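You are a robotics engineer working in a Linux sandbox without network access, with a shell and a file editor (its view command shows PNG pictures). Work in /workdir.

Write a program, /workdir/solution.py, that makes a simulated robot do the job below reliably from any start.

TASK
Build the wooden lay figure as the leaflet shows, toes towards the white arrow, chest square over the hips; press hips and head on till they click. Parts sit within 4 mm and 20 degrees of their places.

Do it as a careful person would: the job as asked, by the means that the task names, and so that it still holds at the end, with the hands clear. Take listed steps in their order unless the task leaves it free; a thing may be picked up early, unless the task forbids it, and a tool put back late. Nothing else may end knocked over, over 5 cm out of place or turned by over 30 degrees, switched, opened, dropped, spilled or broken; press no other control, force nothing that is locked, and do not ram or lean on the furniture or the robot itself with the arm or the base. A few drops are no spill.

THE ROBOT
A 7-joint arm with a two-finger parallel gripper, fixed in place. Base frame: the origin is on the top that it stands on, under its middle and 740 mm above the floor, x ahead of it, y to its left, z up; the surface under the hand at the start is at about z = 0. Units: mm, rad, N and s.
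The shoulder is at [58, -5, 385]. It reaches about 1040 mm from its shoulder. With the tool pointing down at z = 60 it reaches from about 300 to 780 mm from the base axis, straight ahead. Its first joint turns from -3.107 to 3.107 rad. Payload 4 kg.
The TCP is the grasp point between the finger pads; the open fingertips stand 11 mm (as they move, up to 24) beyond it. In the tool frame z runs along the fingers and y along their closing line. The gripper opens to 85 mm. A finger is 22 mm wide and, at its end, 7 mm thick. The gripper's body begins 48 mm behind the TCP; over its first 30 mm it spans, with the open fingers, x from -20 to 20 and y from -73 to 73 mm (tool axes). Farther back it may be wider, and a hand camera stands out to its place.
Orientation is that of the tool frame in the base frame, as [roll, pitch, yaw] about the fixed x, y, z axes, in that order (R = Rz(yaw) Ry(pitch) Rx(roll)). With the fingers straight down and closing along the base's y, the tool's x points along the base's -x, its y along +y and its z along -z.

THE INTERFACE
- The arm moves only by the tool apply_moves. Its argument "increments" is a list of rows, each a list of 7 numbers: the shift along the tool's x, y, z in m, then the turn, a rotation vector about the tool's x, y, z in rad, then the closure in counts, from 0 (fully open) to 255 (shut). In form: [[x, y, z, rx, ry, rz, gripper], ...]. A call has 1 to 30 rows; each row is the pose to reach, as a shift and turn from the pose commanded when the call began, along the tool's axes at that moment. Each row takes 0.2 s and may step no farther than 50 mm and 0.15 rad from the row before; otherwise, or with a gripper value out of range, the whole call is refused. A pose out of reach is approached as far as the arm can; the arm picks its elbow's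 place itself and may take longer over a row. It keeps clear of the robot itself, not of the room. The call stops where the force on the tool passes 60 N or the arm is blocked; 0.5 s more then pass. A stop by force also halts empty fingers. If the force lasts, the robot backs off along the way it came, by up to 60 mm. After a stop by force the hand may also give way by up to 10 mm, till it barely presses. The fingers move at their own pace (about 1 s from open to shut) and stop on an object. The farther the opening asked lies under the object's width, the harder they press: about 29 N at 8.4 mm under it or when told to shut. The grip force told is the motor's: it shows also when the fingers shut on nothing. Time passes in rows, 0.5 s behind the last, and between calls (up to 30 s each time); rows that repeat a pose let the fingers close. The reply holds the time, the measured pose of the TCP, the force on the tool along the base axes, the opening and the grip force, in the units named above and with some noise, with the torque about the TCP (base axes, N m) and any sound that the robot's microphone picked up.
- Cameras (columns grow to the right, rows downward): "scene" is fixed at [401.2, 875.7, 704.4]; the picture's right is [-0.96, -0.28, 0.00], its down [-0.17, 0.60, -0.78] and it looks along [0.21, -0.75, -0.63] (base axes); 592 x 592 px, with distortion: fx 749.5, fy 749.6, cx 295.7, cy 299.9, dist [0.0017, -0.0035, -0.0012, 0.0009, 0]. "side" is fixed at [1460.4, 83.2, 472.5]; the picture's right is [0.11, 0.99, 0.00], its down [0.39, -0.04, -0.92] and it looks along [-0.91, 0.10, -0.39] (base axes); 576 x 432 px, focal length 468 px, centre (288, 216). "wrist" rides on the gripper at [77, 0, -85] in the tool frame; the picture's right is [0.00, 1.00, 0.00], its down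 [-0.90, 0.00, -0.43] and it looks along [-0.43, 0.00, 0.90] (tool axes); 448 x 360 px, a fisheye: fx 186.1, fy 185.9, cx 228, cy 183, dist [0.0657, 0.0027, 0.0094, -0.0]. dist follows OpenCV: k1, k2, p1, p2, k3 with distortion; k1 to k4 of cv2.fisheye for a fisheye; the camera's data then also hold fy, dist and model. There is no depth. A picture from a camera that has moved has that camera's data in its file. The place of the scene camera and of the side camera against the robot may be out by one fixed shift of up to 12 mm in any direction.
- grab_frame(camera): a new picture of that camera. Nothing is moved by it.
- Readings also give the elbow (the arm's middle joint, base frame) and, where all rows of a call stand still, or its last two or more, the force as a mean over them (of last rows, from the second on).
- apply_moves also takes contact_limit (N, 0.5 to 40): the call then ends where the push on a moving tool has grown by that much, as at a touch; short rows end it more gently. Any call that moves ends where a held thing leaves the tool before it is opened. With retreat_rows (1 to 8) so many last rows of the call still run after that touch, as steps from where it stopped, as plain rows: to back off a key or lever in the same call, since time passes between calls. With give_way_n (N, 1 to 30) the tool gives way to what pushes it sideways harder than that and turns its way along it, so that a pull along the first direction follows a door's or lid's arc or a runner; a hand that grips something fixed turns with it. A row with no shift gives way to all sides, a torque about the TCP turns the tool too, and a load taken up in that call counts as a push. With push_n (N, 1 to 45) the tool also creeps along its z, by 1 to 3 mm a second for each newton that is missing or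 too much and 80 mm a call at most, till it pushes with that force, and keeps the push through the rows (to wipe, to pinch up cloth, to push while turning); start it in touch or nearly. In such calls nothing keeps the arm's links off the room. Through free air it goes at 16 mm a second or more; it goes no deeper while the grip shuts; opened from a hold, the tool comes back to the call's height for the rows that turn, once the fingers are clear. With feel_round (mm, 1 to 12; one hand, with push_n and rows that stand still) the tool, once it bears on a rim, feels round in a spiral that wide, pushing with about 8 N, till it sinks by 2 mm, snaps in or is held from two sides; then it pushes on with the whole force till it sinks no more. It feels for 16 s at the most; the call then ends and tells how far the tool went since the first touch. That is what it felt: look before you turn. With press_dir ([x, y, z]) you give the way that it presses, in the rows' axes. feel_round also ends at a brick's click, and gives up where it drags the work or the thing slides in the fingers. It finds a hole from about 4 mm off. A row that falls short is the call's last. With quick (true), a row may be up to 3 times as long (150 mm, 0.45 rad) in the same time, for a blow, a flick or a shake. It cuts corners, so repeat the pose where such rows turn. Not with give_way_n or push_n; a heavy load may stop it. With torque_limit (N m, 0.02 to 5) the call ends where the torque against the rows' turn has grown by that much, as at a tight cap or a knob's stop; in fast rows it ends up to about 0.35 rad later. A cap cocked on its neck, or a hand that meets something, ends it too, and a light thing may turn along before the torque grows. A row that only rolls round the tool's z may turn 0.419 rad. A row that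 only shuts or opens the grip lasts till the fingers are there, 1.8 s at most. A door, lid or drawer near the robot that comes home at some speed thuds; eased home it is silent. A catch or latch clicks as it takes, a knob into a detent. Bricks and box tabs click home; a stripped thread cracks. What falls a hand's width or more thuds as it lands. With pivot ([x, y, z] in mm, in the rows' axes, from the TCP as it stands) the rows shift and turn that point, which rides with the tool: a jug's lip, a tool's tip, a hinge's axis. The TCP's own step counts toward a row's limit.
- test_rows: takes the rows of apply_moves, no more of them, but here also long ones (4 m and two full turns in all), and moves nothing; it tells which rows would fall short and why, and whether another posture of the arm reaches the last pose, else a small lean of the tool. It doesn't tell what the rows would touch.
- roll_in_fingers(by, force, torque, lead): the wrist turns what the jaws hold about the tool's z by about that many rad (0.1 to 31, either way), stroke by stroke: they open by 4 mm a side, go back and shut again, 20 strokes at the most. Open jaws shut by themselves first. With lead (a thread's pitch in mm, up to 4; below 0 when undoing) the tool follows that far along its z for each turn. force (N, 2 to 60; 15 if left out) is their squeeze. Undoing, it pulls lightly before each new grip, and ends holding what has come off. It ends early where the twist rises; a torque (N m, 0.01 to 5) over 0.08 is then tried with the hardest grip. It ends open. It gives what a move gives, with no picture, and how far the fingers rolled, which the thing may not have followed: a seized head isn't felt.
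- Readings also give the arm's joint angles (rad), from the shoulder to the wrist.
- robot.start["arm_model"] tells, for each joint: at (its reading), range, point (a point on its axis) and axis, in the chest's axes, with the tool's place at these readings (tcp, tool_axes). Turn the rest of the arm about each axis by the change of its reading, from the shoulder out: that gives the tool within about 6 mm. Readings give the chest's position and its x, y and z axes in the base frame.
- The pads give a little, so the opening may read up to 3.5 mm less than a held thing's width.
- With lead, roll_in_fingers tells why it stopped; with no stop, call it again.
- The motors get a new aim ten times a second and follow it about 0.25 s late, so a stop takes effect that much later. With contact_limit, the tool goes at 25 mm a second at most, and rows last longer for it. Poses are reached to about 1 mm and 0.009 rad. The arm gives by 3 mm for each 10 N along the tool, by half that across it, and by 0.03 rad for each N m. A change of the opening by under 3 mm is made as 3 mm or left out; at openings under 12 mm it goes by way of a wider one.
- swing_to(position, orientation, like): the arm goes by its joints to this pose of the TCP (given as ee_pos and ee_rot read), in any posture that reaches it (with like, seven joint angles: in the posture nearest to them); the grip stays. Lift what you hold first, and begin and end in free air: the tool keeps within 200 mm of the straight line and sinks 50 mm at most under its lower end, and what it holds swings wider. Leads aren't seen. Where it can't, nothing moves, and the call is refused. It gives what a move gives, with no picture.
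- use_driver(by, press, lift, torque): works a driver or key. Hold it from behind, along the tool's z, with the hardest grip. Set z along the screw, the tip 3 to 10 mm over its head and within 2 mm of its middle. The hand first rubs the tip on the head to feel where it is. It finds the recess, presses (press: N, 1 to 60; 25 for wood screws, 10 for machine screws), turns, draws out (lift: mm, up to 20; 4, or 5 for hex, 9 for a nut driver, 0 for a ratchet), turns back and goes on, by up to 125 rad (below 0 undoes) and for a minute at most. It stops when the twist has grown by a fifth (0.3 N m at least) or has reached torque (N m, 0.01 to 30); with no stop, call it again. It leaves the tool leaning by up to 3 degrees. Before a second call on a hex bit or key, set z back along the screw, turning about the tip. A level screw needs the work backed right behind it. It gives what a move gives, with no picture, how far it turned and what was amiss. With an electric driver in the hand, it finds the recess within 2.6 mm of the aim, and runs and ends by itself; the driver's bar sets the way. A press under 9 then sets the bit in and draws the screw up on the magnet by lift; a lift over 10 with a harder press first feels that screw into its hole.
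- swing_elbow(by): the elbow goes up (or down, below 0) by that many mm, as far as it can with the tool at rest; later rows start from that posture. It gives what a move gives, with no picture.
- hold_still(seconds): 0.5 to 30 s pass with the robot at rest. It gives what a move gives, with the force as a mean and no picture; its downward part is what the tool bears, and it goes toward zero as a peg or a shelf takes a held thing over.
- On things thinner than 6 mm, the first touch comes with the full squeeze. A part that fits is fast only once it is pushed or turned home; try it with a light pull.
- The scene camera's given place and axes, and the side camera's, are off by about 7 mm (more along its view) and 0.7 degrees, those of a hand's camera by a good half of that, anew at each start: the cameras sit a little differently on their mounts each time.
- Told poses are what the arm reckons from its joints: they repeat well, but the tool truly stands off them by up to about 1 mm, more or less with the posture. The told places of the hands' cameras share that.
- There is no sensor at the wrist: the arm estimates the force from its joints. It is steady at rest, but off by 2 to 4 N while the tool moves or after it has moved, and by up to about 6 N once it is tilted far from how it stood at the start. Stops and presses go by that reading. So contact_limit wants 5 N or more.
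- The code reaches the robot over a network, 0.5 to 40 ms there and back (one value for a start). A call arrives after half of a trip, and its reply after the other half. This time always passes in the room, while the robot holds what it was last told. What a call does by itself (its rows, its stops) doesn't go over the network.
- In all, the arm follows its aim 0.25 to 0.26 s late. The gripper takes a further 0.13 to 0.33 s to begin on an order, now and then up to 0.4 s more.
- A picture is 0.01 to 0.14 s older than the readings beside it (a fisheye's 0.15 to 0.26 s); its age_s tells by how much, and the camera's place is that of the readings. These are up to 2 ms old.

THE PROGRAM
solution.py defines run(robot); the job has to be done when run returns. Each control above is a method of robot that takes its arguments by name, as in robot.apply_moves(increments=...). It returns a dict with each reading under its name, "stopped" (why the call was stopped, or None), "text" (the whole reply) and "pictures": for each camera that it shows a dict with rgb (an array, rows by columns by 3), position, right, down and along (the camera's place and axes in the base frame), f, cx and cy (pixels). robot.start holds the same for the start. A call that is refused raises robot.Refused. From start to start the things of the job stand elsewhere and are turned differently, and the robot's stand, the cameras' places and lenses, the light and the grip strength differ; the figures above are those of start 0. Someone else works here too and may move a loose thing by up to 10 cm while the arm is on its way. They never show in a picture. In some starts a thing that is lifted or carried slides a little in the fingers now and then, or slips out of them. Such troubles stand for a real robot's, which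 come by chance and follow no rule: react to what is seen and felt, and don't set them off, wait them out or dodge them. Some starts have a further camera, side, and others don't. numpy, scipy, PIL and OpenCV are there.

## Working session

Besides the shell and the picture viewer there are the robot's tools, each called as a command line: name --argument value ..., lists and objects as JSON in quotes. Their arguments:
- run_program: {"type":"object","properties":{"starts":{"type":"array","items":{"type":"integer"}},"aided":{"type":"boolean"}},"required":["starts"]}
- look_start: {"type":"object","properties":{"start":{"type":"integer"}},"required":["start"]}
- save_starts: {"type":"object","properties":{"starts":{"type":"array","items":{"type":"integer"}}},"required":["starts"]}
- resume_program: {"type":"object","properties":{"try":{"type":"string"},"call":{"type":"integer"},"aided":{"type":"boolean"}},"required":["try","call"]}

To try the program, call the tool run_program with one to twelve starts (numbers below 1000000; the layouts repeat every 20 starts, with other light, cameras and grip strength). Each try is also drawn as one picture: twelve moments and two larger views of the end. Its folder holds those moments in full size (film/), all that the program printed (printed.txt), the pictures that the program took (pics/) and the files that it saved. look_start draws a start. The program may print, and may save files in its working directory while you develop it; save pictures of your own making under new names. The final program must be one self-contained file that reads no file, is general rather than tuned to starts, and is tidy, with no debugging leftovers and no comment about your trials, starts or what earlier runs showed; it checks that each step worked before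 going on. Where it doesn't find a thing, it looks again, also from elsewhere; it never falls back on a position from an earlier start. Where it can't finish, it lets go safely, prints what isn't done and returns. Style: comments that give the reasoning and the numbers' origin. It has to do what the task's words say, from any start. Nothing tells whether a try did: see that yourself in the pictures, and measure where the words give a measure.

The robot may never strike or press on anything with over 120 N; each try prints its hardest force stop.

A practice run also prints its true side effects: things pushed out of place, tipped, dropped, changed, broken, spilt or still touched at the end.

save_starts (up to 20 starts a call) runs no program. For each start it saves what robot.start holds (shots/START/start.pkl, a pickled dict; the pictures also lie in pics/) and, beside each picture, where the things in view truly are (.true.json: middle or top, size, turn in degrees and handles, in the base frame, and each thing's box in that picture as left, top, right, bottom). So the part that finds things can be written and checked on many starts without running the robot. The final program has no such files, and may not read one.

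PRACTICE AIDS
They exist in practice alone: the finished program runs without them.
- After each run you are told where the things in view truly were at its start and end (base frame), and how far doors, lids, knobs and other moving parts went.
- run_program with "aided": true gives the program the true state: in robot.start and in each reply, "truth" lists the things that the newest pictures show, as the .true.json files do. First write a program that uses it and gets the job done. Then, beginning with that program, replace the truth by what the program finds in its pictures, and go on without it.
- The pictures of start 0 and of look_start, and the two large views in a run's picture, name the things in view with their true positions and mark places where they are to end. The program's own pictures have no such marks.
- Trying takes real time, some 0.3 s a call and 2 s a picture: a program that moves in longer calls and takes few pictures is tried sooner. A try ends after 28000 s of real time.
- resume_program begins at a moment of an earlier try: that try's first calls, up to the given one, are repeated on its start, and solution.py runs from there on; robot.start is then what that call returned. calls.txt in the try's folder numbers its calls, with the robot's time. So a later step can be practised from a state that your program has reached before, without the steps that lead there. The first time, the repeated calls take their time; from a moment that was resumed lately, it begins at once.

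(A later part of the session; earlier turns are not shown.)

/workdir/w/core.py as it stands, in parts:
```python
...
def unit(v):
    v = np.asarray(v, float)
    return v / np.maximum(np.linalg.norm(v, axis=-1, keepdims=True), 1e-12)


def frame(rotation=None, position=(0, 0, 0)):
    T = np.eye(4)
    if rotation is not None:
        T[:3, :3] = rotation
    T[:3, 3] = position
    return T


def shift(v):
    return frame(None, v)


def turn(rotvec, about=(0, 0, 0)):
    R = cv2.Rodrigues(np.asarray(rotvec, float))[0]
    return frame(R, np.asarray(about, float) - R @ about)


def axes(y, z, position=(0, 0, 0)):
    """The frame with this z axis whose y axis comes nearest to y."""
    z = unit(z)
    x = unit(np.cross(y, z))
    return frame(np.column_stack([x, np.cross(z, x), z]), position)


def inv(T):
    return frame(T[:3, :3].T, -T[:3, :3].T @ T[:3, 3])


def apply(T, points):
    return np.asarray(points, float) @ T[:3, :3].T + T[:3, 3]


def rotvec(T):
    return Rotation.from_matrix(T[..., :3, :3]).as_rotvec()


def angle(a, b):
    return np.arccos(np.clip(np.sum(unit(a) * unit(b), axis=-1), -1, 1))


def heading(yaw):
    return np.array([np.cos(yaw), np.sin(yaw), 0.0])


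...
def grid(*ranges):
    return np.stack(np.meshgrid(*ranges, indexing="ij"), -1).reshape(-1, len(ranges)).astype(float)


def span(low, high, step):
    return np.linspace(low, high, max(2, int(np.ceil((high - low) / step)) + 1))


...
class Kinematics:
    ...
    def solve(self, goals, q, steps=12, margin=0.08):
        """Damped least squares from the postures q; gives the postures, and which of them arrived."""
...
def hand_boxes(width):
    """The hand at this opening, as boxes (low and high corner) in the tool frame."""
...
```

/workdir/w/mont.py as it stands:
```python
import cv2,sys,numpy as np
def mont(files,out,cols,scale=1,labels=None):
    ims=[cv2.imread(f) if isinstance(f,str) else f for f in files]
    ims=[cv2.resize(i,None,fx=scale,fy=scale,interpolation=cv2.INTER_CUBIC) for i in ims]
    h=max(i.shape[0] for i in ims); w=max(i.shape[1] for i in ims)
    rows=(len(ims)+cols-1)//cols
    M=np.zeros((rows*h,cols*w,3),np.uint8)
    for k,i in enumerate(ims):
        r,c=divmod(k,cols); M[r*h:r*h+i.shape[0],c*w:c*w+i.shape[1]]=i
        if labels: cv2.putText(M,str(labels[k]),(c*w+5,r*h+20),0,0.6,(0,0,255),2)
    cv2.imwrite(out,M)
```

```bash
cd /workdir/src; cat > d_shape.py <<'E'
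# --------------------------------------------------------------------------
# Shapes of the things
# --------------------------------------------------------------------------

class Loft:
    """A solid through cross-sections along its own z axis.

    Each section is (z, half-width in x[, half-width in y[, middle in y]]); power 2 makes it
    an ellipse, a high power a rectangle.
    """

    def __init__(self, colour, sections, power=2.0, place=np.eye(4), sides=32):
        self.colour, self.power, self.place = colour, power, place
        self.sections = np.array([(list(s) + [s[1], 0][len(s) - 2:]) for s in sections], float)
        ends = self.sections[[0, -1]] * [1, 0.001, 0.001, 1]
        z, rx, ry, middle = np.vstack([ends[0], self.sections, ends[1]]).T[..., None]
        t = np.arange(sides) * 2 * np.pi / sides
        size = (np.abs(np.cos(t)) ** power + np.abs(np.sin(t)) ** power) ** (1 / power)
        mesh = np.stack([rx * np.cos(t) / size, ry * np.sin(t) / size + middle, z + 0 * t], -1)
        self.mesh = mesh = apply(place, mesh)
        onward = np.roll(mesh, -1, 1)
        self.normals = unit(np.cross(onward[1:] - mesh[:-1], mesh[1:] - onward[:-1]))
        self.middles = (mesh[1:] + onward[:-1]) / 2
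        # Every edge of the mesh, with the two faces that meet in it.
        index = np.arange(mesh.shape[0] * sides).reshape(-1, sides)
        self.edges = np.vstack([
            np.stack([index[1:-1], np.roll(index[1:-1], -1, 1), index[:-2], index[1:-1]], -1).reshape(-1, 4),
            np.stack([index[:-1], index[1:], np.roll(index[:-1], 1, 1), index[:-1]], -1).reshape(-1, 4)])

    def inside(self, points):
        x, y, z = np.moveaxis(apply(inv(self.place), points), -1, 0)
        heights = self.sections[:, 0]
        rx, ry, middle = (np.interp(z, heights, column) for column in self.sections.T[1:])
        hit = (z > heights[0]) & (z < heights[-1]) & (np.abs(x) < rx) & (np.abs(y - middle) < ry)
        hit[hit] = np.abs(x / rx)[hit] ** self.power + np.abs((y - middle) / ry)[hit] ** self.power < 1
        return hit

    def outline(self, eye, step):
        """Points of the outline as seen from eye, about step rad apart, with their outward normals."""
        normals, corners = self.normals.reshape(-1, 3), self.mesh.reshape(-1, 3)
        facing = np.sum(normals * (eye - self.middles.reshape(-1, 3)), 1) > 0
        a, b, left, right = self.edges[facing[self.edges[:, 2]] != facing[self.edges[:, 3]]].T
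        length = np.concatenate([[0], np.cumsum(angle(corners[a] - eye, corners[b] - eye))])
        along = np.interp(np.arange(step / 2, length[-1], step), length, np.arange(len(length)))
        i = along.astype(int)
        edge = corners[b[i]] - corners[a[i]]
        points = corners[a[i]] + (along - i)[:, None] * edge
        out = unit(np.cross(edge, points - eye))
        return points, out * np.sign(np.sum(out * (normals[left[i]] + normals[right[i]]), 1))[:, None]

    def surface(self, step):
        """Points all over the solid, about step mm apart."""
        mesh = self.mesh
        for axis in (0, 1):
            mesh = np.moveaxis(np.concatenate([mesh, mesh[:, :1]], 1) if axis else mesh, axis, 0)
            mesh = np.concatenate([np.linspace(a, b, int(np.linalg.norm(b - a, axis=-1).max() / step * 2) + 2)
                                   for a, b in zip(mesh, mesh[1:])])
        points = mesh.reshape(-1, 3)
        return points[np.unique(np.round(points / step), axis=0, return_index=True)[1]]


class Shape:
    """A rigid thing made of lofts; holes are (mouth, outward direction), marks are flat painted lofts."""

    def __init__(self, lofts, holes=(), marks=(), step=2.0):
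        self.lofts, self.holes, self.marks = lofts, holes, marks
        self.points = np.vstack([loft.surface(step) for loft in lofts])
        corners = np.vstack([loft.mesh.reshape(-1, 3) for loft in lofts])
        self.hull = corners[ConvexHull(corners).vertices]
        self.middle = (corners.min(0) + corners.max(0)) / 2
        self.radius = np.linalg.norm(corners - self.middle, axis=1).max()

    def inside(self, points):
        return np.any([loft.inside(points) for loft in self.lofts], 0)

    def hides(self, eye, points, behind=True):
        """Whether the lines of sight to the points meet the shape; without behind, only before the points."""
        rays = unit(points - eye)
        nearest = rays @ (self.middle - eye)
        close = np.linalg.norm(eye + nearest[:, None] * rays - self.middle, axis=1) < self.radius
        hit = np.zeros(len(points), bool)
        if close.any():
            depth = nearest[close, None] + span(-self.radius, self.radius, 2.5)
            met = self.inside(eye + depth[..., None] * rays[close, None]) & (depth > 0)
            if not behind:
                met &= depth < np.linalg.norm(points[close] - eye, axis=1)[:, None] - 1.5
            hit[close] = met.any(1)
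        return hit


E
cat > e_view.py <<'E'
# --------------------------------------------------------------------------
# Pictures, and fitting shapes to them
# --------------------------------------------------------------------------

# The wrist camera's told place in the tool frame.
MOUNT = axes([-0.9026, 0, -0.4304], [-0.4304, 0, 0.9026], [76.85, 0, -84.66])


class Mounting:
    """How a camera truly sits against its told place; all its pictures share this."""

    def __init__(self):
        self.error = np.eye(4)


class View:
    """One picture. For the wrist camera, width is the hand's opening, since the hand shows in it."""

    def __init__(self, picture, mounting, width=None):
        self.rgb, self.mounting, self.width = np.ascontiguousarray(picture["rgb"]), mounting, width
        told = np.column_stack([picture[name] for name in ("right", "down", "along")])
        self.told = frame(Rotation.from_matrix(told).as_matrix(), picture["position"])
        self.tool = self.told @ inv(MOUNT)
        self.focal = np.array([picture["f"], picture.get("fy", picture["f"])], float)
        self.centre = np.array([picture["cx"], picture["cy"]], float)
        self.fisheye = picture.get("model") == "fisheye"
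        self.lens = np.array(picture.get("dist", np.zeros(5)), float)
        lab = cv2.cvtColor(self.rgb.astype(np.float32) / 255, cv2.COLOR_RGB2Lab)
        # Shading changes lightness more than colour, so colour counts double.
        self.lab = cv2.GaussianBlur(lab, (0, 0), 0.6) * np.float32([1, 2, 2])

    @property
    def pose(self):
        return self.told @ self.mounting.error

    @property
    def eye(self):
        return self.pose[:3, 3]

    def pixels(self, local):
        """Where points given in the camera's frame show in the picture."""
        k, flat = self.lens, np.linalg.norm(local[..., :2], axis=-1, keepdims=True) + 1e-9
        if self.fisheye:
            t = np.arctan2(flat, local[..., 2:])
            xy = local[..., :2] / flat * t * (1 + t ** 2 * (k[0] + t ** 2 * (k[1] + t ** 2 * (k[2] + t ** 2 * k[3]))))
        else:
            xy = local[..., :2] / np.maximum(local[..., 2:], 1e-3)
            r2 = np.minimum(np.sum(xy ** 2, -1, keepdims=True), 1)
            xy = xy * (1 + r2 * (k[0] + r2 * k[1]) + 2 * (xy @ k[[3, 2]])[..., None]) + r2 * k[[3, 2]]
        return xy * self.focal + self.centre

    def project(self, points):
        return self.pixels(apply(inv(self.pose), points))

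    def shows(self, points, border=3):
        """Whether the points lie in the picture and are not behind the hand."""
        uv = self.project(points)
        seen = ((uv > border) & (uv < np.array(self.rgb.shape[1::-1]) - 1 - border)).all(-1)
        if self.fisheye:
            seen &= np.linalg.norm(uv - self.centre, axis=-1) < 0.48 * self.rgb.shape[1] - border
        if self.width is not None:
            seen[seen] = ~behind_hand(apply(inv(self.tool), self.eye), apply(inv(self.tool), points[seen]), self.width)
        return seen

    def sample(self, image, uv):
        """The image's values at a two-dimensional array of pixel places."""
        uv = uv.astype(np.float32)
        return cv2.remap(image, uv[..., 0], uv[..., 1], cv2.INTER_LINEAR, borderMode=cv2.BORDER_REPLICATE)

    def find_edges(self, uv, normals, reach):
        """For each line through uv along its normal: how far off the best edge lies (px), and its strength."""
        offsets = np.arange(-reach - 1, reach + 1.1, 0.5)
        lines = uv[:, None] + offsets[:, None] * normals[:, None]
        aside = 0.7 * normals[:, None, ::-1] * [1, -1]
        colour = (self.sample(self.lab, lines + aside) + self.sample(self.lab, lines - aside)) / 2
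        slope, offsets = np.linalg.norm(colour[:, 2:] - colour[:, :-2], axis=2), offsets[1:-1]
        peak = (slope[:, 1:-1] >= slope[:, :-2]) & (slope[:, 1:-1] > slope[:, 2:])
        worth = peak * np.sqrt(slope[:, 1:-1]) * np.exp(-(offsets[1:-1] / reach) ** 2)
        rows, best = np.arange(len(uv)), worth.argmax(1) + 1
        before, top, after = (slope[rows, best + i] for i in (-1, 0, 1))
        fine = np.clip(0.5 * (before - after) / np.minimum(before - 2 * top + after, -1e-6), -1, 1)
        return offsets[best] + 0.5 * fine, top * (worth.max(1) > 0)

    def find_hole(self, uv, radius, reach):
        """The middle of the dark spot of about this radius (px) within reach of uv, or None."""
        half = int(reach + 3 * radius + 3)
        middle = np.round(uv)
        around = grid(*[np.arange(-half, half + 1)] * 2)[:, ::-1].reshape(2 * half + 1, -1, 2)
        red = self.sample(self.rgb[..., 0], middle + around).astype(np.float32)
        size = 2 * int(1.5 * radius + 1.5) + 1
        filled = cv2.morphologyEx(red, cv2.MORPH_CLOSE, cv2.getStructuringElement(cv2.MORPH_ELLIPSE, (size, size)))
        dark = (filled - red) / (filled + 10)
        score = cv2.GaussianBlur(dark, (0, 0), radius / 2) * (np.linalg.norm(around, axis=2) < reach + 1)
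        best = np.unravel_index(score.argmax(), score.shape)
        if score[best] < 0.28:
            return None
        weight = np.maximum(dark - 0.3 * dark[best], 0) * (np.linalg.norm(around - around[best], axis=2) < radius + 2.5)
        return middle + np.tensordot(weight, around, 2) / weight.sum()


def behind_hand(eye, points, width):
    """Whether the fingers or the palm lie between eye and the points (all in the tool frame)."""
    boxes = hand_boxes(width)[:10] + [[-1.0], [1.0]]
    rays = points - eye
    rays = np.where(np.abs(rays) < 1e-6, 1e-6, rays)
    ends = (boxes - eye)[None] / rays[:, None, None]
    enter, leave = ends.min(2).max(2), ends.max(2).min(2)
    return ((enter < leave) & (enter < 1) & (leave > 0)).any(1)


class Body:
    """A shape at a pose."""

    def __init__(self, kind, pose):
        self.kind, self.shape, self.pose = kind, SHAPES[kind], pose

    @property
    def middle(self):
        return apply(self.pose, self.shape.middle)

    def cloud(self):
        return apply(self.pose, self.shape.points)

    def hides(self, eye, points, behind=True):
        back = inv(self.pose)
        return self.shape.hides(apply(back, eye), apply(back, points), behind)

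    def outline(self, view, others=(), spacing=2.0):
        """The visible outline in a picture: points, outward normals, and each point's colour."""
        eye, found = apply(inv(self.pose), view.eye), []
        for loft in list(self.shape.lofts) + list(self.shape.marks):
            points, normals = loft.outline(eye, spacing / view.focal[0])
            # Wood in front of the same wood gives no edge to speak of; steel and paint always do.
            free = ~self.shape.hides(eye, points + 0.8 * normals, loft.colour in ("light", "dark"))
            found.append((points[free], normals[free], np.full(free.sum(), loft.colour)))
        points, normals, colours = map(np.concatenate, zip(*found))
        points, normals = apply(self.pose, points), normals @ self.pose[:3, :3].T
        seen = view.shows(points)
        for other in others:
            if other is not self:
                seen[seen] = ~other.hides(view.eye, points[seen] + normals[seen], other.kind in PARTS)
        return points[seen], normals[seen], colours[seen]

    def measure(self, view, others, reach):
        """Compare the body with a picture.

        Gives rows of (point, direction in the picture, miss along it in px, weight), and the
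        share of the outline that has an edge within a pixel.
        """
        points, normals, colours = self.outline(view, others)
        if len(points) < 8:
            return np.zeros((0, 7)), (0, 0)
        uv = view.project(points)
        across = unit(view.project(points + 0.1 * normals) - uv)
        miss, strength = view.find_edges(uv, across, reach)
        # Neighbouring points err alike (shading, a slightly wrong shape), so each counts for little.
        weight = np.clip((strength - 1.5) / 6, 0, 1) * np.where(colours == "steel", 0.6, 1.0)
        rows = [np.column_stack([points, across, miss, weight])]
        wood = colours != "steel"
        tally = np.sum((np.abs(miss) < 1) * np.clip((strength - 1) / 3, 0, 1) * wood), wood.sum()
        for mouth, outward in self.shape.holes:
            mouth, outward = apply(self.pose, [mouth]), self.pose[:3, :3] @ outward
            radius = BORE * view.focal[0] / np.linalg.norm(view.eye - mouth)
            rim = mouth + outward + 4 * np.vstack([self.pose[:3, :2].T, -self.pose[:3, :2].T])
            if (radius < 1.4 or angle(outward, view.eye - mouth[0]) > 1.05 or not view.shows(rim).all()
                    or any(other.hides(view.eye, rim, False).any() for other in [self, *others])):
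                continue
            spot = view.find_hole(view.project(mouth[0]), radius, reach)
            if spot is not None:
                rows.append(np.column_stack([mouth[[0, 0]], np.eye(2), spot - view.project(mouth[0]), [30, 30]]))
        return np.vstack(rows), tally


def pixel_slopes(view, rows):
    """How the measured direction of each row changes as its point moves (px per mm, base axes)."""
    uv = view.project(rows[:, :3])
    return np.column_stack([np.sum((view.project(rows[:, :3] + 0.05 * e) - uv) * rows[:, 3:5], 1) / 0.05
                            for e in np.eye(3)])


def fit(bodies, views, others=(), reaches=(6, 4, 3, 2, 2), doubt=(10, 0.3), hold=None, mounting=None):
    """Move the bodies till their outlines and holes agree with the pictures.

    doubt (mm, rad) is how far off the present poses may be. hold(body) may give further rows
    (slopes against the body's shift and turn, and the miss), such as that it rests on the table.
    With a mounting, that camera's error is fitted too. Gives each body's share of matched outline.
    """
    first = [body.pose for body in bodies]
    size = 6 * len(bodies) + 6
    for reach in reaches:
        slopes, misses, weights, tallies = [np.zeros((0, size))], [[]], [[]], np.zeros((len(bodies), 2))
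        for i, body in enumerate(bodies):
            for view in views:
                rows, tally = body.measure(view, others, reach)
                tallies[i] += tally
                g = pixel_slopes(view, rows)
                J = np.zeros((len(rows), size))
                J[:, 6 * i:6 * i + 6] = np.hstack([g, np.cross(rows[:, :3] - body.middle, g)])
                if view.mounting is mounting:
                    R = view.pose[:3, :3]
                    J[:, -6:] = -np.hstack([g @ R, np.cross(rows[:, :3] - view.eye, g) @ R])
                slopes.append(J), misses.append(rows[:, 5]), weights.append(rows[:, 6])
        J, miss, weight = map(np.concatenate, (slopes, misses, weights))
        A, b = np.zeros((size, size)), np.zeros(size)
        for i, body in enumerate(bodies):
            own = slice(6 * i, 6 * i + 6)
            back = np.concatenate([apply(first[i], body.shape.middle) - body.middle, rotvec(first[i] @ inv(body.pose))])
            rows = np.column_stack([np.eye(6), back]) / np.repeat(doubt, 3)[:, None]
            if hold:
                rows = np.vstack([rows, hold(body)])
            A[own, own], b[own] = rows[:, :6].T @ rows[:, :6], rows[:, :6].T @ rows[:, 6]
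        A[-6:, -6:] = np.diag(np.repeat([5.0, 0.01], 3) ** -2)
        step = np.zeros(size)
        for scale in np.geomspace(reach, max(0.5, reach / 5), 6):
            w = weight / (1 + ((miss - J @ step) / scale) ** 2) ** 2
            step = np.linalg.solve(A + J.T @ (J * w[:, None]), b + J.T @ (miss * w))
        for body, move in zip(bodies, step.reshape(-1, 6)):
            body.pose = shift(move[:3]) @ turn(move[3:], body.middle) @ body.pose
        if mounting:
            mounting.error = mounting.error @ shift(step[-6:-3]) @ turn(step[-3:])
    return tallies[:, 0] / np.maximum(tallies[:, 1], 1)


E
cd ../w; cat > bld.sh <<'E'
cd /workdir; cat src/[a-z]_*.py > w/core.py
E
sh bld.sh; cat > rect.py <<'E'
# rectified side views of parts, for first guesses of their profiles
from core import *
import pickle
from mont import *
V,Cs,K,truth=pickle.load(open('cal14.pkl','rb'))
def mkview(v,C,mt=None):
    p=dict(K);p.update(rgb=v['rgb'],right=C[:3,0],down=C[:3,1],along=C[:3,2],position=C[:3,3])
    w=View(p,Mounting(),85.); w.tool=v['C']@inv(MOUNT); return w
views=[mkview(v,C) for v,C in zip(V,Cs)]
def rect(w,c,up,W,H,s=6):
    d=unit(c-w.eye); r=unit(np.cross(d,up))
    g=grid(np.arange(H*s)/s-H/2,np.arange(W*s)/s-W/2).reshape(H*s,W*s,2)
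    im=cv2.remap(w.rgb,*[a for a in np.moveaxis(w.project(c-g[...,:1]*up+g[...,1:]*r).astype(np.float32),-1,0)],cv2.INTER_CUBIC)[...,::-1].copy()
    for k in range(-200,200,10):
        for (a,b) in (((int((W/2+k)*s),0),(int((W/2+k)*s),H*s)),((0,int((H/2+k)*s)),(W*s,int((H/2+k)*s)))):
            o=im.copy();cv2.line(o,a,b,(255,0,0) if k else (0,0,255),1); im=cv2.addWeighted(im,.7,o,.3,0)
    return im
if __name__=='__main__':
    ims=[]
    def best(i,c,f,n=1):
        ws=[w for w,v in zip(views,V) if v['tag'][0]==i]
        return sorted(ws,key=lambda w:f(unit(w.eye-c)))[:n]
    for i,c in ((0,[376.37,85.54,39]),(1,[412.34,155.53,39]),(4,[400.38,17.35,19]),(5,[542.5,231.5,39])):
        c=np.array(c)
        ims+=[rect(w,c,Z,80,80,5) for w in best(i,c,lambda d:d[2],2)]
    c=np.array([528,150,20.]); ims+=[rect(w,c,-Y,80,80,5) for w in best(8,c,lambda d:-d[2],1)]
    c=np.array([474,662,14.]); ims+=[rect(w,c,-Y,80,80,5) for w in best(9,c,lambda d:-d[2],1)]
    c=np.array([366,475,16.]); up=heading(np.radians(72-90))
    ims+=[rect(w,c+up*k,up,80,80,5) for w in best(7,c,lambda d:-d[2],1) for k in (30,-30)]
    c=np.array([415.4,320.4,0]); ims+=[rect(w,c+Z*k,Z,130,80,3) for w in best(10,c,lambda d:d[2],1) for k in (30,130)]
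    ims+=[rect(w,c+Z*22,X,130,130,3) for w in best(10,c,lambda d:-d[2],1)]
    mont(ims,'a.png',5)
E
python3 rect.py
```

```text
(no output)
```

View /workdir/w/a.png

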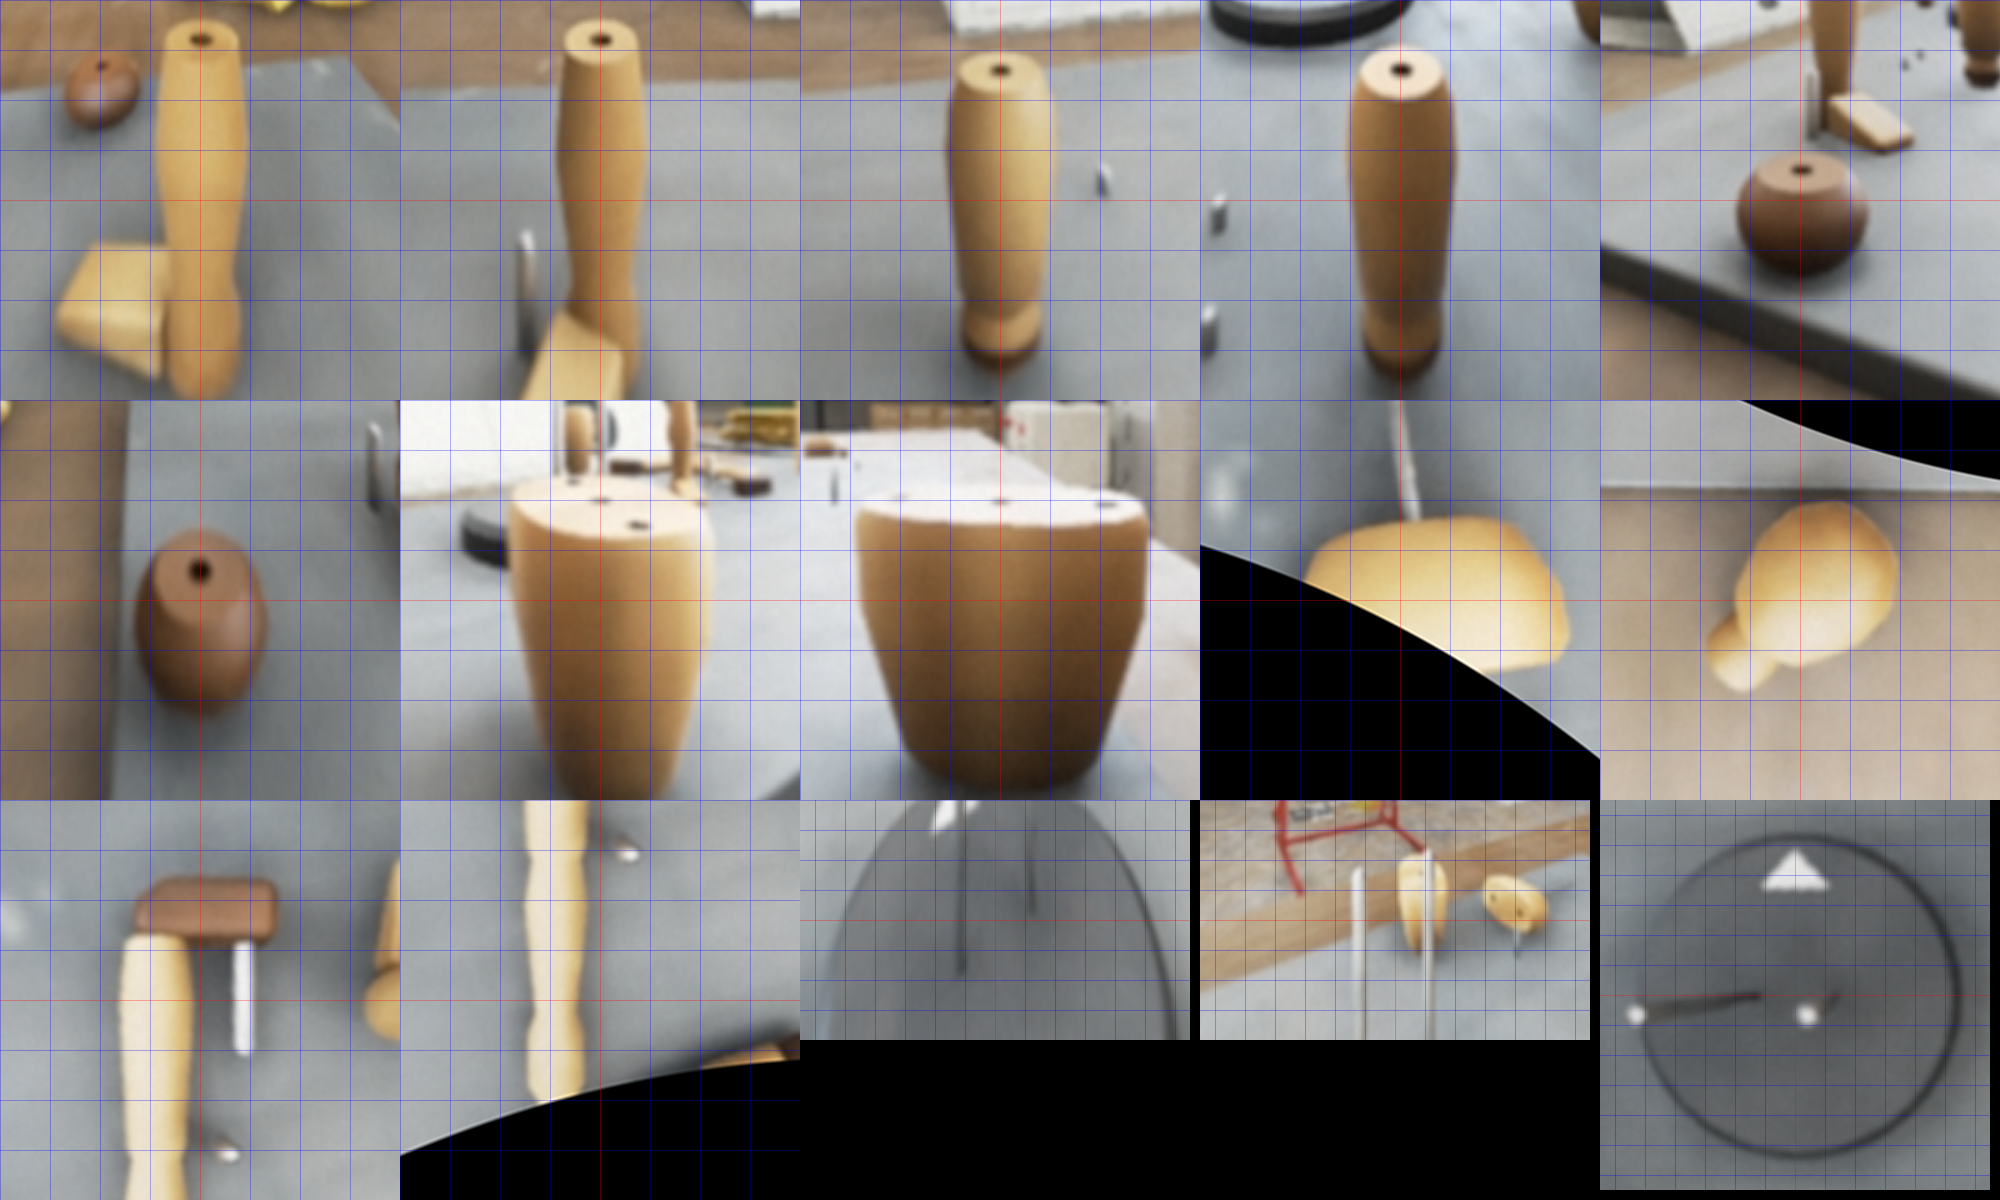

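```bash
cd /workdir/w; cat > shp.py <<'E'
from core import *
import core,pickle,sys
from mont import *
np.set_printoptions(suppress=True,precision=2,linewidth=170)
FWD=axes(Z,-Y)   # loft z -> -y, loft y -> z
OUT=axes(Z,X)
def shin(p): return [Loft('light',[(0,p[0]),(p[1],p[2]),(p[3],p[4]),(p[5],p[6]),(p[7],p[8]),(62,p[9])]),
   Loft('light',[(p[10],p[11],p[12],p[12]),(p[13],p[14],p[15],p[15])],10,FWD)]
def thigh(p): return [Loft('dark',[(0,p[0]),(p[1],p[2])]),Loft('light',[(p[1],p[2]),(p[3],p[4]),(p[5],p[6]),(p[7],p[8]),(p[9],p[10]),(56,p[11])])]
def ball(p): return [Loft('dark',[(0,p[0]),(p[1],p[2]),(8,p[3]),(16-p[1],p[2]),(16,p[0])])]
def chest(p): return [Loft('light',[(0,p[0],p[1]),(p[2],p[3],p[4]),(p[5],p[6],p[7]),(50,p[8],p[9])],p[10])]
def hips(p): return [Loft('light',[(0,p[0],p[1]),(p[2],p[3],p[4]),(p[5],p[6],p[7]),(p[8],p[9],p[10])],p[11]),Loft('steel',[(p[8],p[12]),(100.5,p[12]),(102,1)],sides=16)]
def head(p): return [Loft('light',[(0,p[0]),(p[1],p[2]),(p[3],p[4]),(p[5],p[6]),(p[7],p[8]),(p[9],p[10]),(p[11],p[12]),(43,p[13])])]
def arm(p): return [Loft('light',[(p[0],p[1]),(p[2],p[3]),(p[4],p[5]),(p[6],p[7]),(p[8],p[9]),(p[10],p[11]),(p[12],p[13]),(p[14],p[15])],place=shift(X*p[16])),
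   Loft('dark',[(p[17],p[18]-1,p[19]-1,p[19]),(p[17]+1.5,p[18],p[19],p[19]),(p[20],p[18],p[19],p[19]),(p[21],p[18]-1,p[22],p[22])],6,OUT),Loft('steel',[(p[23],1.2),(p[23]+1,p[24]),(0,p[24])],sides=16)]
def stand(p): return [Loft('black',[(9,55),(p[0],55),(p[1],p[2])],sides=96)]+[Loft('steel',[(p[1],p[3]),(p[4]-1.5,p[3]),(p[4],1)],place=shift(X*s*p[5]),sides=16) for s in(-1,1)]+[Loft('white',[(p[6],p[7],.15),(p[8],.1,.15)],20,shift(Z*p[1])@FWD)]
G=dict(shin=(shin,[6.5,7,7.2,17,6.3,33,8.5,42,9,7.2,6,8,6.5,30,8,2.5]),thigh=(thigh,[6,4,8,9,7.5,22,9.5,40,11,49,10.5,8.3]),ball=(ball,[9,3.5,12.3,13.5]),
 chest=(chest,[18,12,14,23,15,32,28.5,17.5,28,16,2.5]),hips=(hips,[24,14,6,26,15.5,18,24,15,28,18,11,2.5,2]),head=(head,[5.5,8,5.5,9,8,16,12,26,14,34,12.5,40,8.5,4]),
 arm=(arm,[-94,3,-88,5.5,-80,5.5,-74,4.3,-52,6,-44,5.2,-14,7.2,1,6,17.5,-6.5,6.5,6,14,21.5,3.5,-22,2]),stand=(stand,[19,22,52,2,150,12,36,11,49]))
HOLES=dict(shin=[([0,0,62],Z)],thigh=[([0,0,56],Z)],ball=[([0,0,16],Z)],chest=[([x,0,50],Z) for x in(-21,0,21)],hips=[([x,0,0],-Z) for x in(-12,12)],head=[([0,0,0],-Z)])
core.BORE=2.4; core.PARTS=['shin','thigh','ball','chest','hips','head','arm']
def mk(k,p):
    L=G[k][0](p); return Shape([l for l in L if l.colour!='white'],HOLES.get(k,()),[l for l in L if l.colour=='white'],step=4)
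core.SHAPES={k:mk(k,G[k][1]) for k in G}
def draw(b,w,others=(),size=130,s=3):
    c=w.project(b.middle); o=np.round(c)-size//2
    im=cv2.warpAffine(w.rgb[...,::-1].copy(),np.float32([[s,0,-o[0]*s],[0,s,-o[1]*s]]),(size*s,size*s),flags=cv2.INTER_CUBIC)
    for u in (w.project(b.outline(w,others)[0])-o)*s: cv2.circle(im,tuple(np.round(u*8).astype(int)),6,(255,0,0),-1,cv2.LINE_AA,3)
    return im
def shapefit(k,p,bodies,views,others,rounds=(4,3,2,2),prior=.3):
    p=np.array(p,float);p0=p.copy()
    for reach in rounds:
        core.SHAPES[k]=mk(k,p)
        obs=[]
        for i,b in enumerate(bodies):
            b.shape=core.SHAPES[k]
            for w in views[i]:
                pts,n,col=b.outline(w,others,2.)
                if len(pts)<8: continue
                uv=w.project(pts);ac=unit(w.project(pts+.1*n)-uv);m,s=w.find_edges(uv,ac,reach)
                obs.append((i,w,uv+ac*m[:,None],uv,ac,col,np.sqrt(np.clip((s-1.5)/8,0,1))))
        def poses(x): return [b.pose@shift(y[:3])@turn(y[3:]/30) for b,y in zip(bodies,x[len(p):].reshape(-1,6))]
        def res(x):
            L=G[k][0](x[:len(p)]);out=[(x[:len(p)]-p0)*prior,x[len(p):]*.1];P=poses(x)
            for i,w,e,uv,ac,col,wt in obs:
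                eye=apply(inv(P[i]),w.eye);r=np.zeros(len(e))
                for c in set(col):
                    o=[l.outline(eye,1/186) for l in L if l.colour==c];pt=apply(P[i],np.vstack([a for a,_ in o]));n=np.vstack([a for _,a in o])@P[i][:3,:3].T
                    u=w.project(pt);a=unit(w.project(pt+.1*n)-u);s=col==c
                    j=cKDTree(np.c_[u,a*3]).query(np.c_[uv[s],ac[s]*3])[1]; r[s]=((e[s]-u[j])*a[j]).sum(1)
                out.append(r*wt)
            return np.concatenate(out)
        x=np.r_[p,np.zeros(6*len(bodies))];r=res(x)
        J=np.array([(res(x+.15*e)-res(x-.15*e))/.3 for e in np.eye(len(x))]).T; J=np.clip(J,-4,4)
        d=np.zeros(len(x))
        for it in range(6):
            w_=1/(1+((r+J@d)/.7)**2)**2; w_[:len(x)]=1; d=-np.linalg.solve(J.T@(J*w_[:,None])+.5*np.eye(len(x)),J.T@(r*w_))
        for b,P in zip(bodies,poses(x+d)): b.pose=P
        p=(x+d)[:len(p)]
    core.SHAPES[k]=mk(k,p)
    for b in bodies: b.shape=core.SHAPES[k]
    print(k,np.round(p,1).tolist(),'res',np.median(np.abs(r)).round(2));
    return p
def from_truth(t):
    k=t['name'].split()[-1]; b=Body(k,np.eye(4)); y=np.radians(t['yaw'])
    R=turn(Z*y)
    if k=='shin': R=R@turn(Z*0)
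    if t['tilt']>20: R=R@turn(X*np.radians(t['tilt']))
    b.pose=shift(t['centre'])@R@shift(-b.shape.middle); return b
if __name__=='__main__':
    from rect import views,V,truth
    B=[from_truth(t) for t in truth[:11]]
    ims=[]
    for i,b in enumerate(B):
        ws=[w for w,v in zip(views,V) if v['tag'][0]==i]
        if ws: ims.append(draw(b,ws[0],size=200,s=2))
        print(i,b.kind,len(ws))
    mont(ims,'a.png',4)
E
python3 shp.py
```

```text
0 shin 10
1 thigh 10
2 shin 1
3 thigh 4
4 ball 10
5 chest 10
6 arm 3
7 arm 5
8 hips 10
9 head 2
10 stand 10
```

View /workdir/w/a.png

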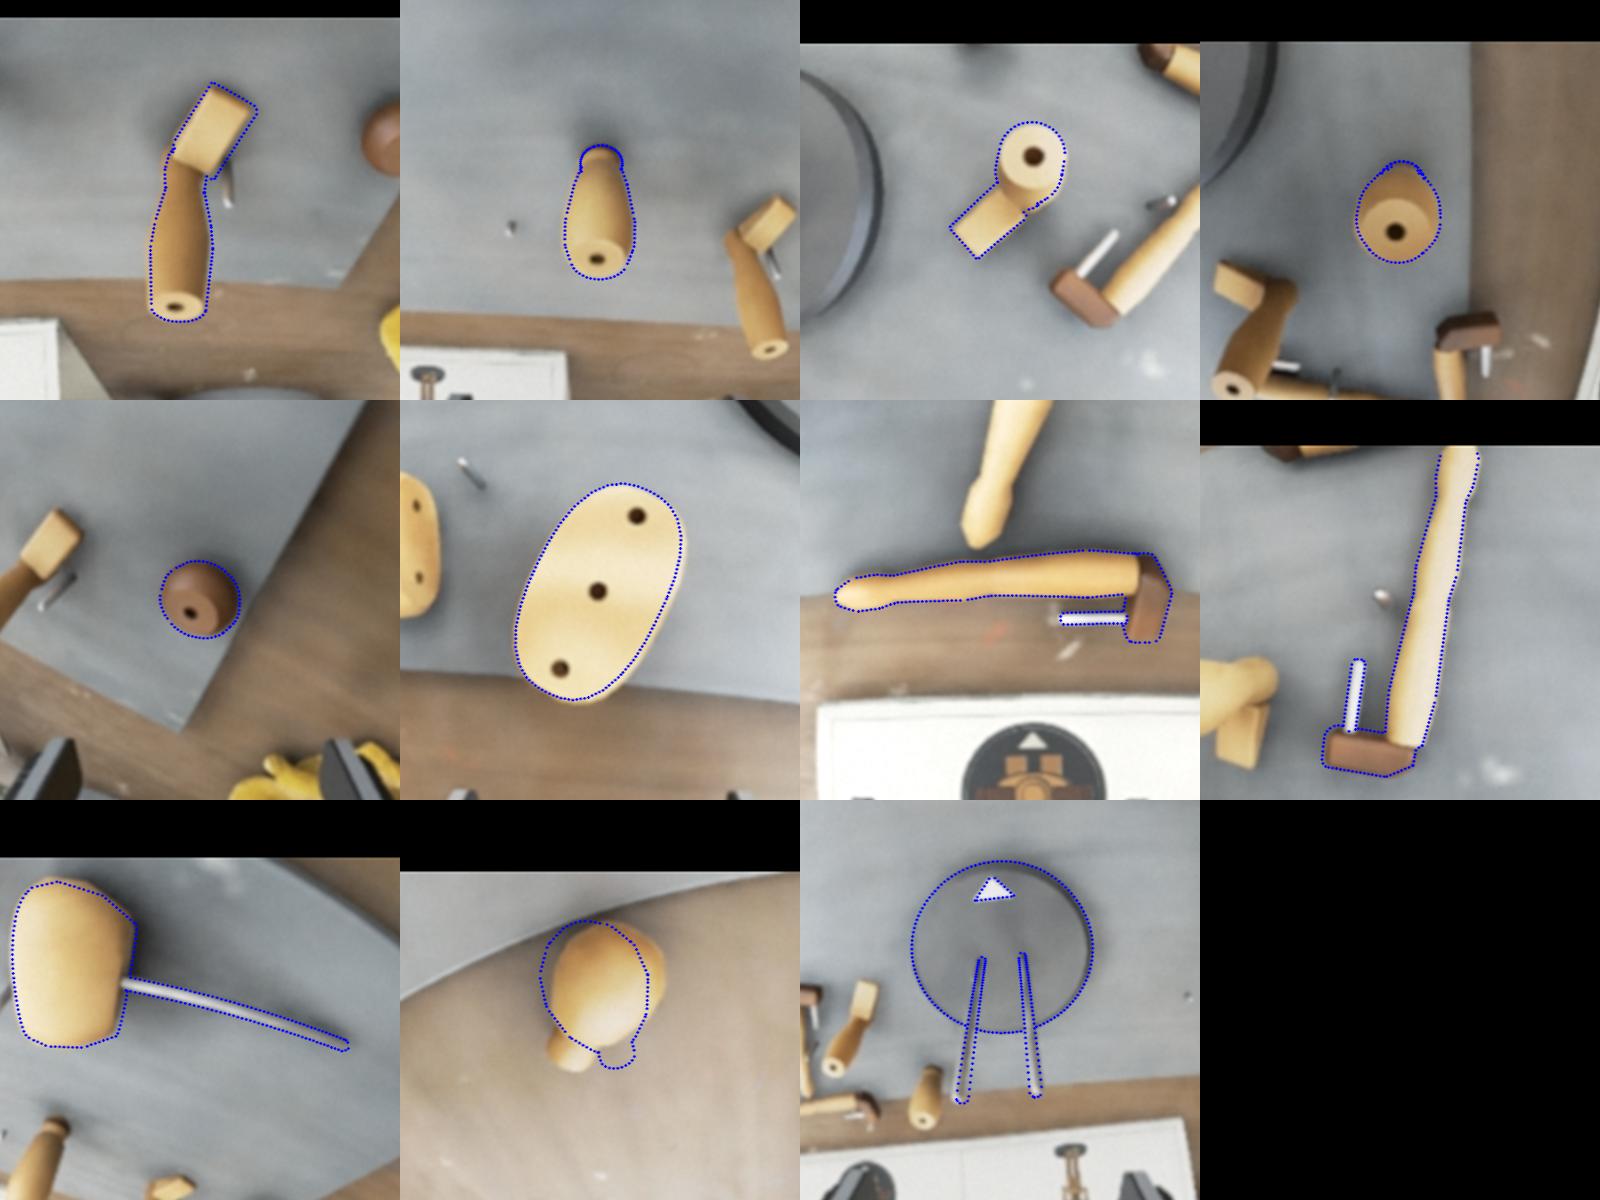

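```bash
cd /workdir/w; cat > shp1.py <<'E'
from shp import *
from rect import views,V,truth
import time
B=[from_truth(t) for t in truth[:11]]
B[9].pose=turn(Z*-0.55,B[9].middle)@B[9].pose
def near(b,D): return [w for w in views if np.linalg.norm(w.eye-b.middle)<D and w.shows(b.middle[None])[0]]
W=[near(b,{'stand':215,'head':330,'arm':175}.get(b.kind,150))[:16] for b in B]
best=(0,)
for a in np.arange(-1.2,1.3,.4):
    b=Body('head',turn(Z*a,B[9].middle)@B[9].pose); s=fit([b],W[9],B[:9])[0]
    if s>best[0]: best=(s,b)
B[9]=best[1]
for b,w in zip(B,W):
    t=time.time();s=fit([b],w,B); print(b.kind,len(w),s,b.pose[:3,3],b.pose[:3,2],round(time.time()-t,2))
out={}
for k in G:
    I=[i for i,b in enumerate(B) if b.kind==k]
    out[k]=shapefit(k,G[k][1],[B[i] for i in I],[W[i] for i in I],B)
    for i in I: print('   ',fit([B[i]],W[i],B,(2,2)),B[i].pose[:3,3],B[i].pose[:3,2],B[i].pose[:3,0])
pickle.dump((out,[(b.kind,b.pose) for b in B]),open('shapes1.pkl','wb'))
mont([draw(B[i],w,B,size=160,s=2) for i in (0,1,4,5,7,8,9,10) for w in W[i][1:4]],'a.png',6)
E
time python3 shp1.py
```

```text
shin 16 [0.82] [376.08  86.04   9.01] [ 0.01 -0.01  1.  ] 0.25
thigh 14 [0.9] [412.48 155.82   8.98] [-0. -0.  1.] 0.2
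shin 9 [0.83] [381.37 425.38   9.05] [ 0.   -0.02  1.  ] 0.17
thigh 7 [0.91] [326.46 383.38   9.11] [-0. -0.  1.] 0.09
ball 11 [0.87] [400.59  17.52   8.8 ] [-0.01 -0.01  1.  ] 0.12
chest 10 [0.52] [542.74 231.98   9.09] [-0.01 -0.01  1.  ] 0.21
arm 8 [0.88] [293.55 451.45  16.5 ] [ 0.08 -1.    0.02] 0.15
arm 8 [0.89] [402.33 454.09  15.99] [ 0.95 -0.31  0.04] 0.15
hips 10 [0.77] [522.07 165.11  26.63] [ 0.13 -0.98 -0.15] 0.16
head 4 [0.65] [486.38 677.63   5.76] [-0.59 -0.75  0.31] 0.03
stand 11 [0.92] [415.2  320.35   2.  ] [0.   0.01 1.  ] 0.26
shin [7.2, 5.9, 7.4, 17.3, 6.2, 33.7, 8.3, 40.9, 9.1, 7.2, 7.0, 7.5, 5.9, 29.5, 7.2, 2.4] res 0.24
    [0.95] [376.38  85.64   9.03] [-0. -0.  1.] [0.45 0.89 0.  ]
    [0.97] [381.42 424.67   9.15] [ 0. -0.  1.] [0.49 0.87 0.  ]
thigh [5.0, 6.3, 8.0, 9.4, 8.0, 22.0, 9.1, 39.5, 11.0, 49.8, 10.4, 7.9] res 0.18
    [0.98] [412.27 155.66   9.06] [ 0. -0.  1.] [-0.15 -0.99 -0.  ]
    [0.97] [326.43 383.31   9.2 ] [0. 0. 1.] [-0.74 -0.67  0.  ]
ball [8.7, 4.2, 12.1, 13.0] res 0.14
    [0.99] [400.39  17.53   8.93] [-0.   -0.01  1.  ] [ 0.03 -1.   -0.01]
chest [18.3, 10.8, 13.3, 22.8, 13.8, 33.5, 28.4, 17.3, 28.4, 17.2, 2.6] res 0.24
    [0.91] [542.51 232.01   8.9 ] [-0.   -0.01  1.  ] [ 0.93 -0.36 -0.  ]
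hips [23.1, 14.1, 4.5, 26.1, 15.7, 14.8, 25.8, 15.1, 27.5, 18.7, 10.7, 2.7, 1.5] res 0.26
    [0.93] [522.28 165.09  26.52] [ 0.12 -0.98 -0.14] [ 0.99  0.12 -0.02]
head [5.8, 7.8, 6.1, 9.7, 7.7, 15.4, 11.7, 26.7, 14.1, 34.1, 13.3, 39.9, 9.6, 4.2] res 0.21
    [0.75] [487.38 678.42   6.87] [-0.61 -0.75  0.26] [ 0.79 -0.56  0.24]
arm [-93.8, 2.6, -88.2, 5.5, -79.4, 5.6, -73.5, 4.2, -52.5, 6.2, -46.3, 5.4, -12.6, 7.3, -0.4, 6.0, 17.3, -5.5, 5.7, 5.7, 15.6, 21.5, 3.4, -22.1, 1.8] res 0.18
    [0.97] [293.66 451.41  16.68] [ 0.08 -1.    0.02] [ 1.    0.08 -0.  ]
    [0.97] [402.78 454.    16.83] [ 0.95 -0.31  0.03] [0.31 0.95 0.03]
stand [20.6, 24.4, 50.0, 1.5, 149.7, 12.4, 35.3, 12.8, 48.5] res 0.17
    [0.92] [415.3  320.4    0.65] [0. 0. 1.] [ 0.  1. -0.]
real	0m17.454s
user	0m18.730s
sys	0m0.248s
```

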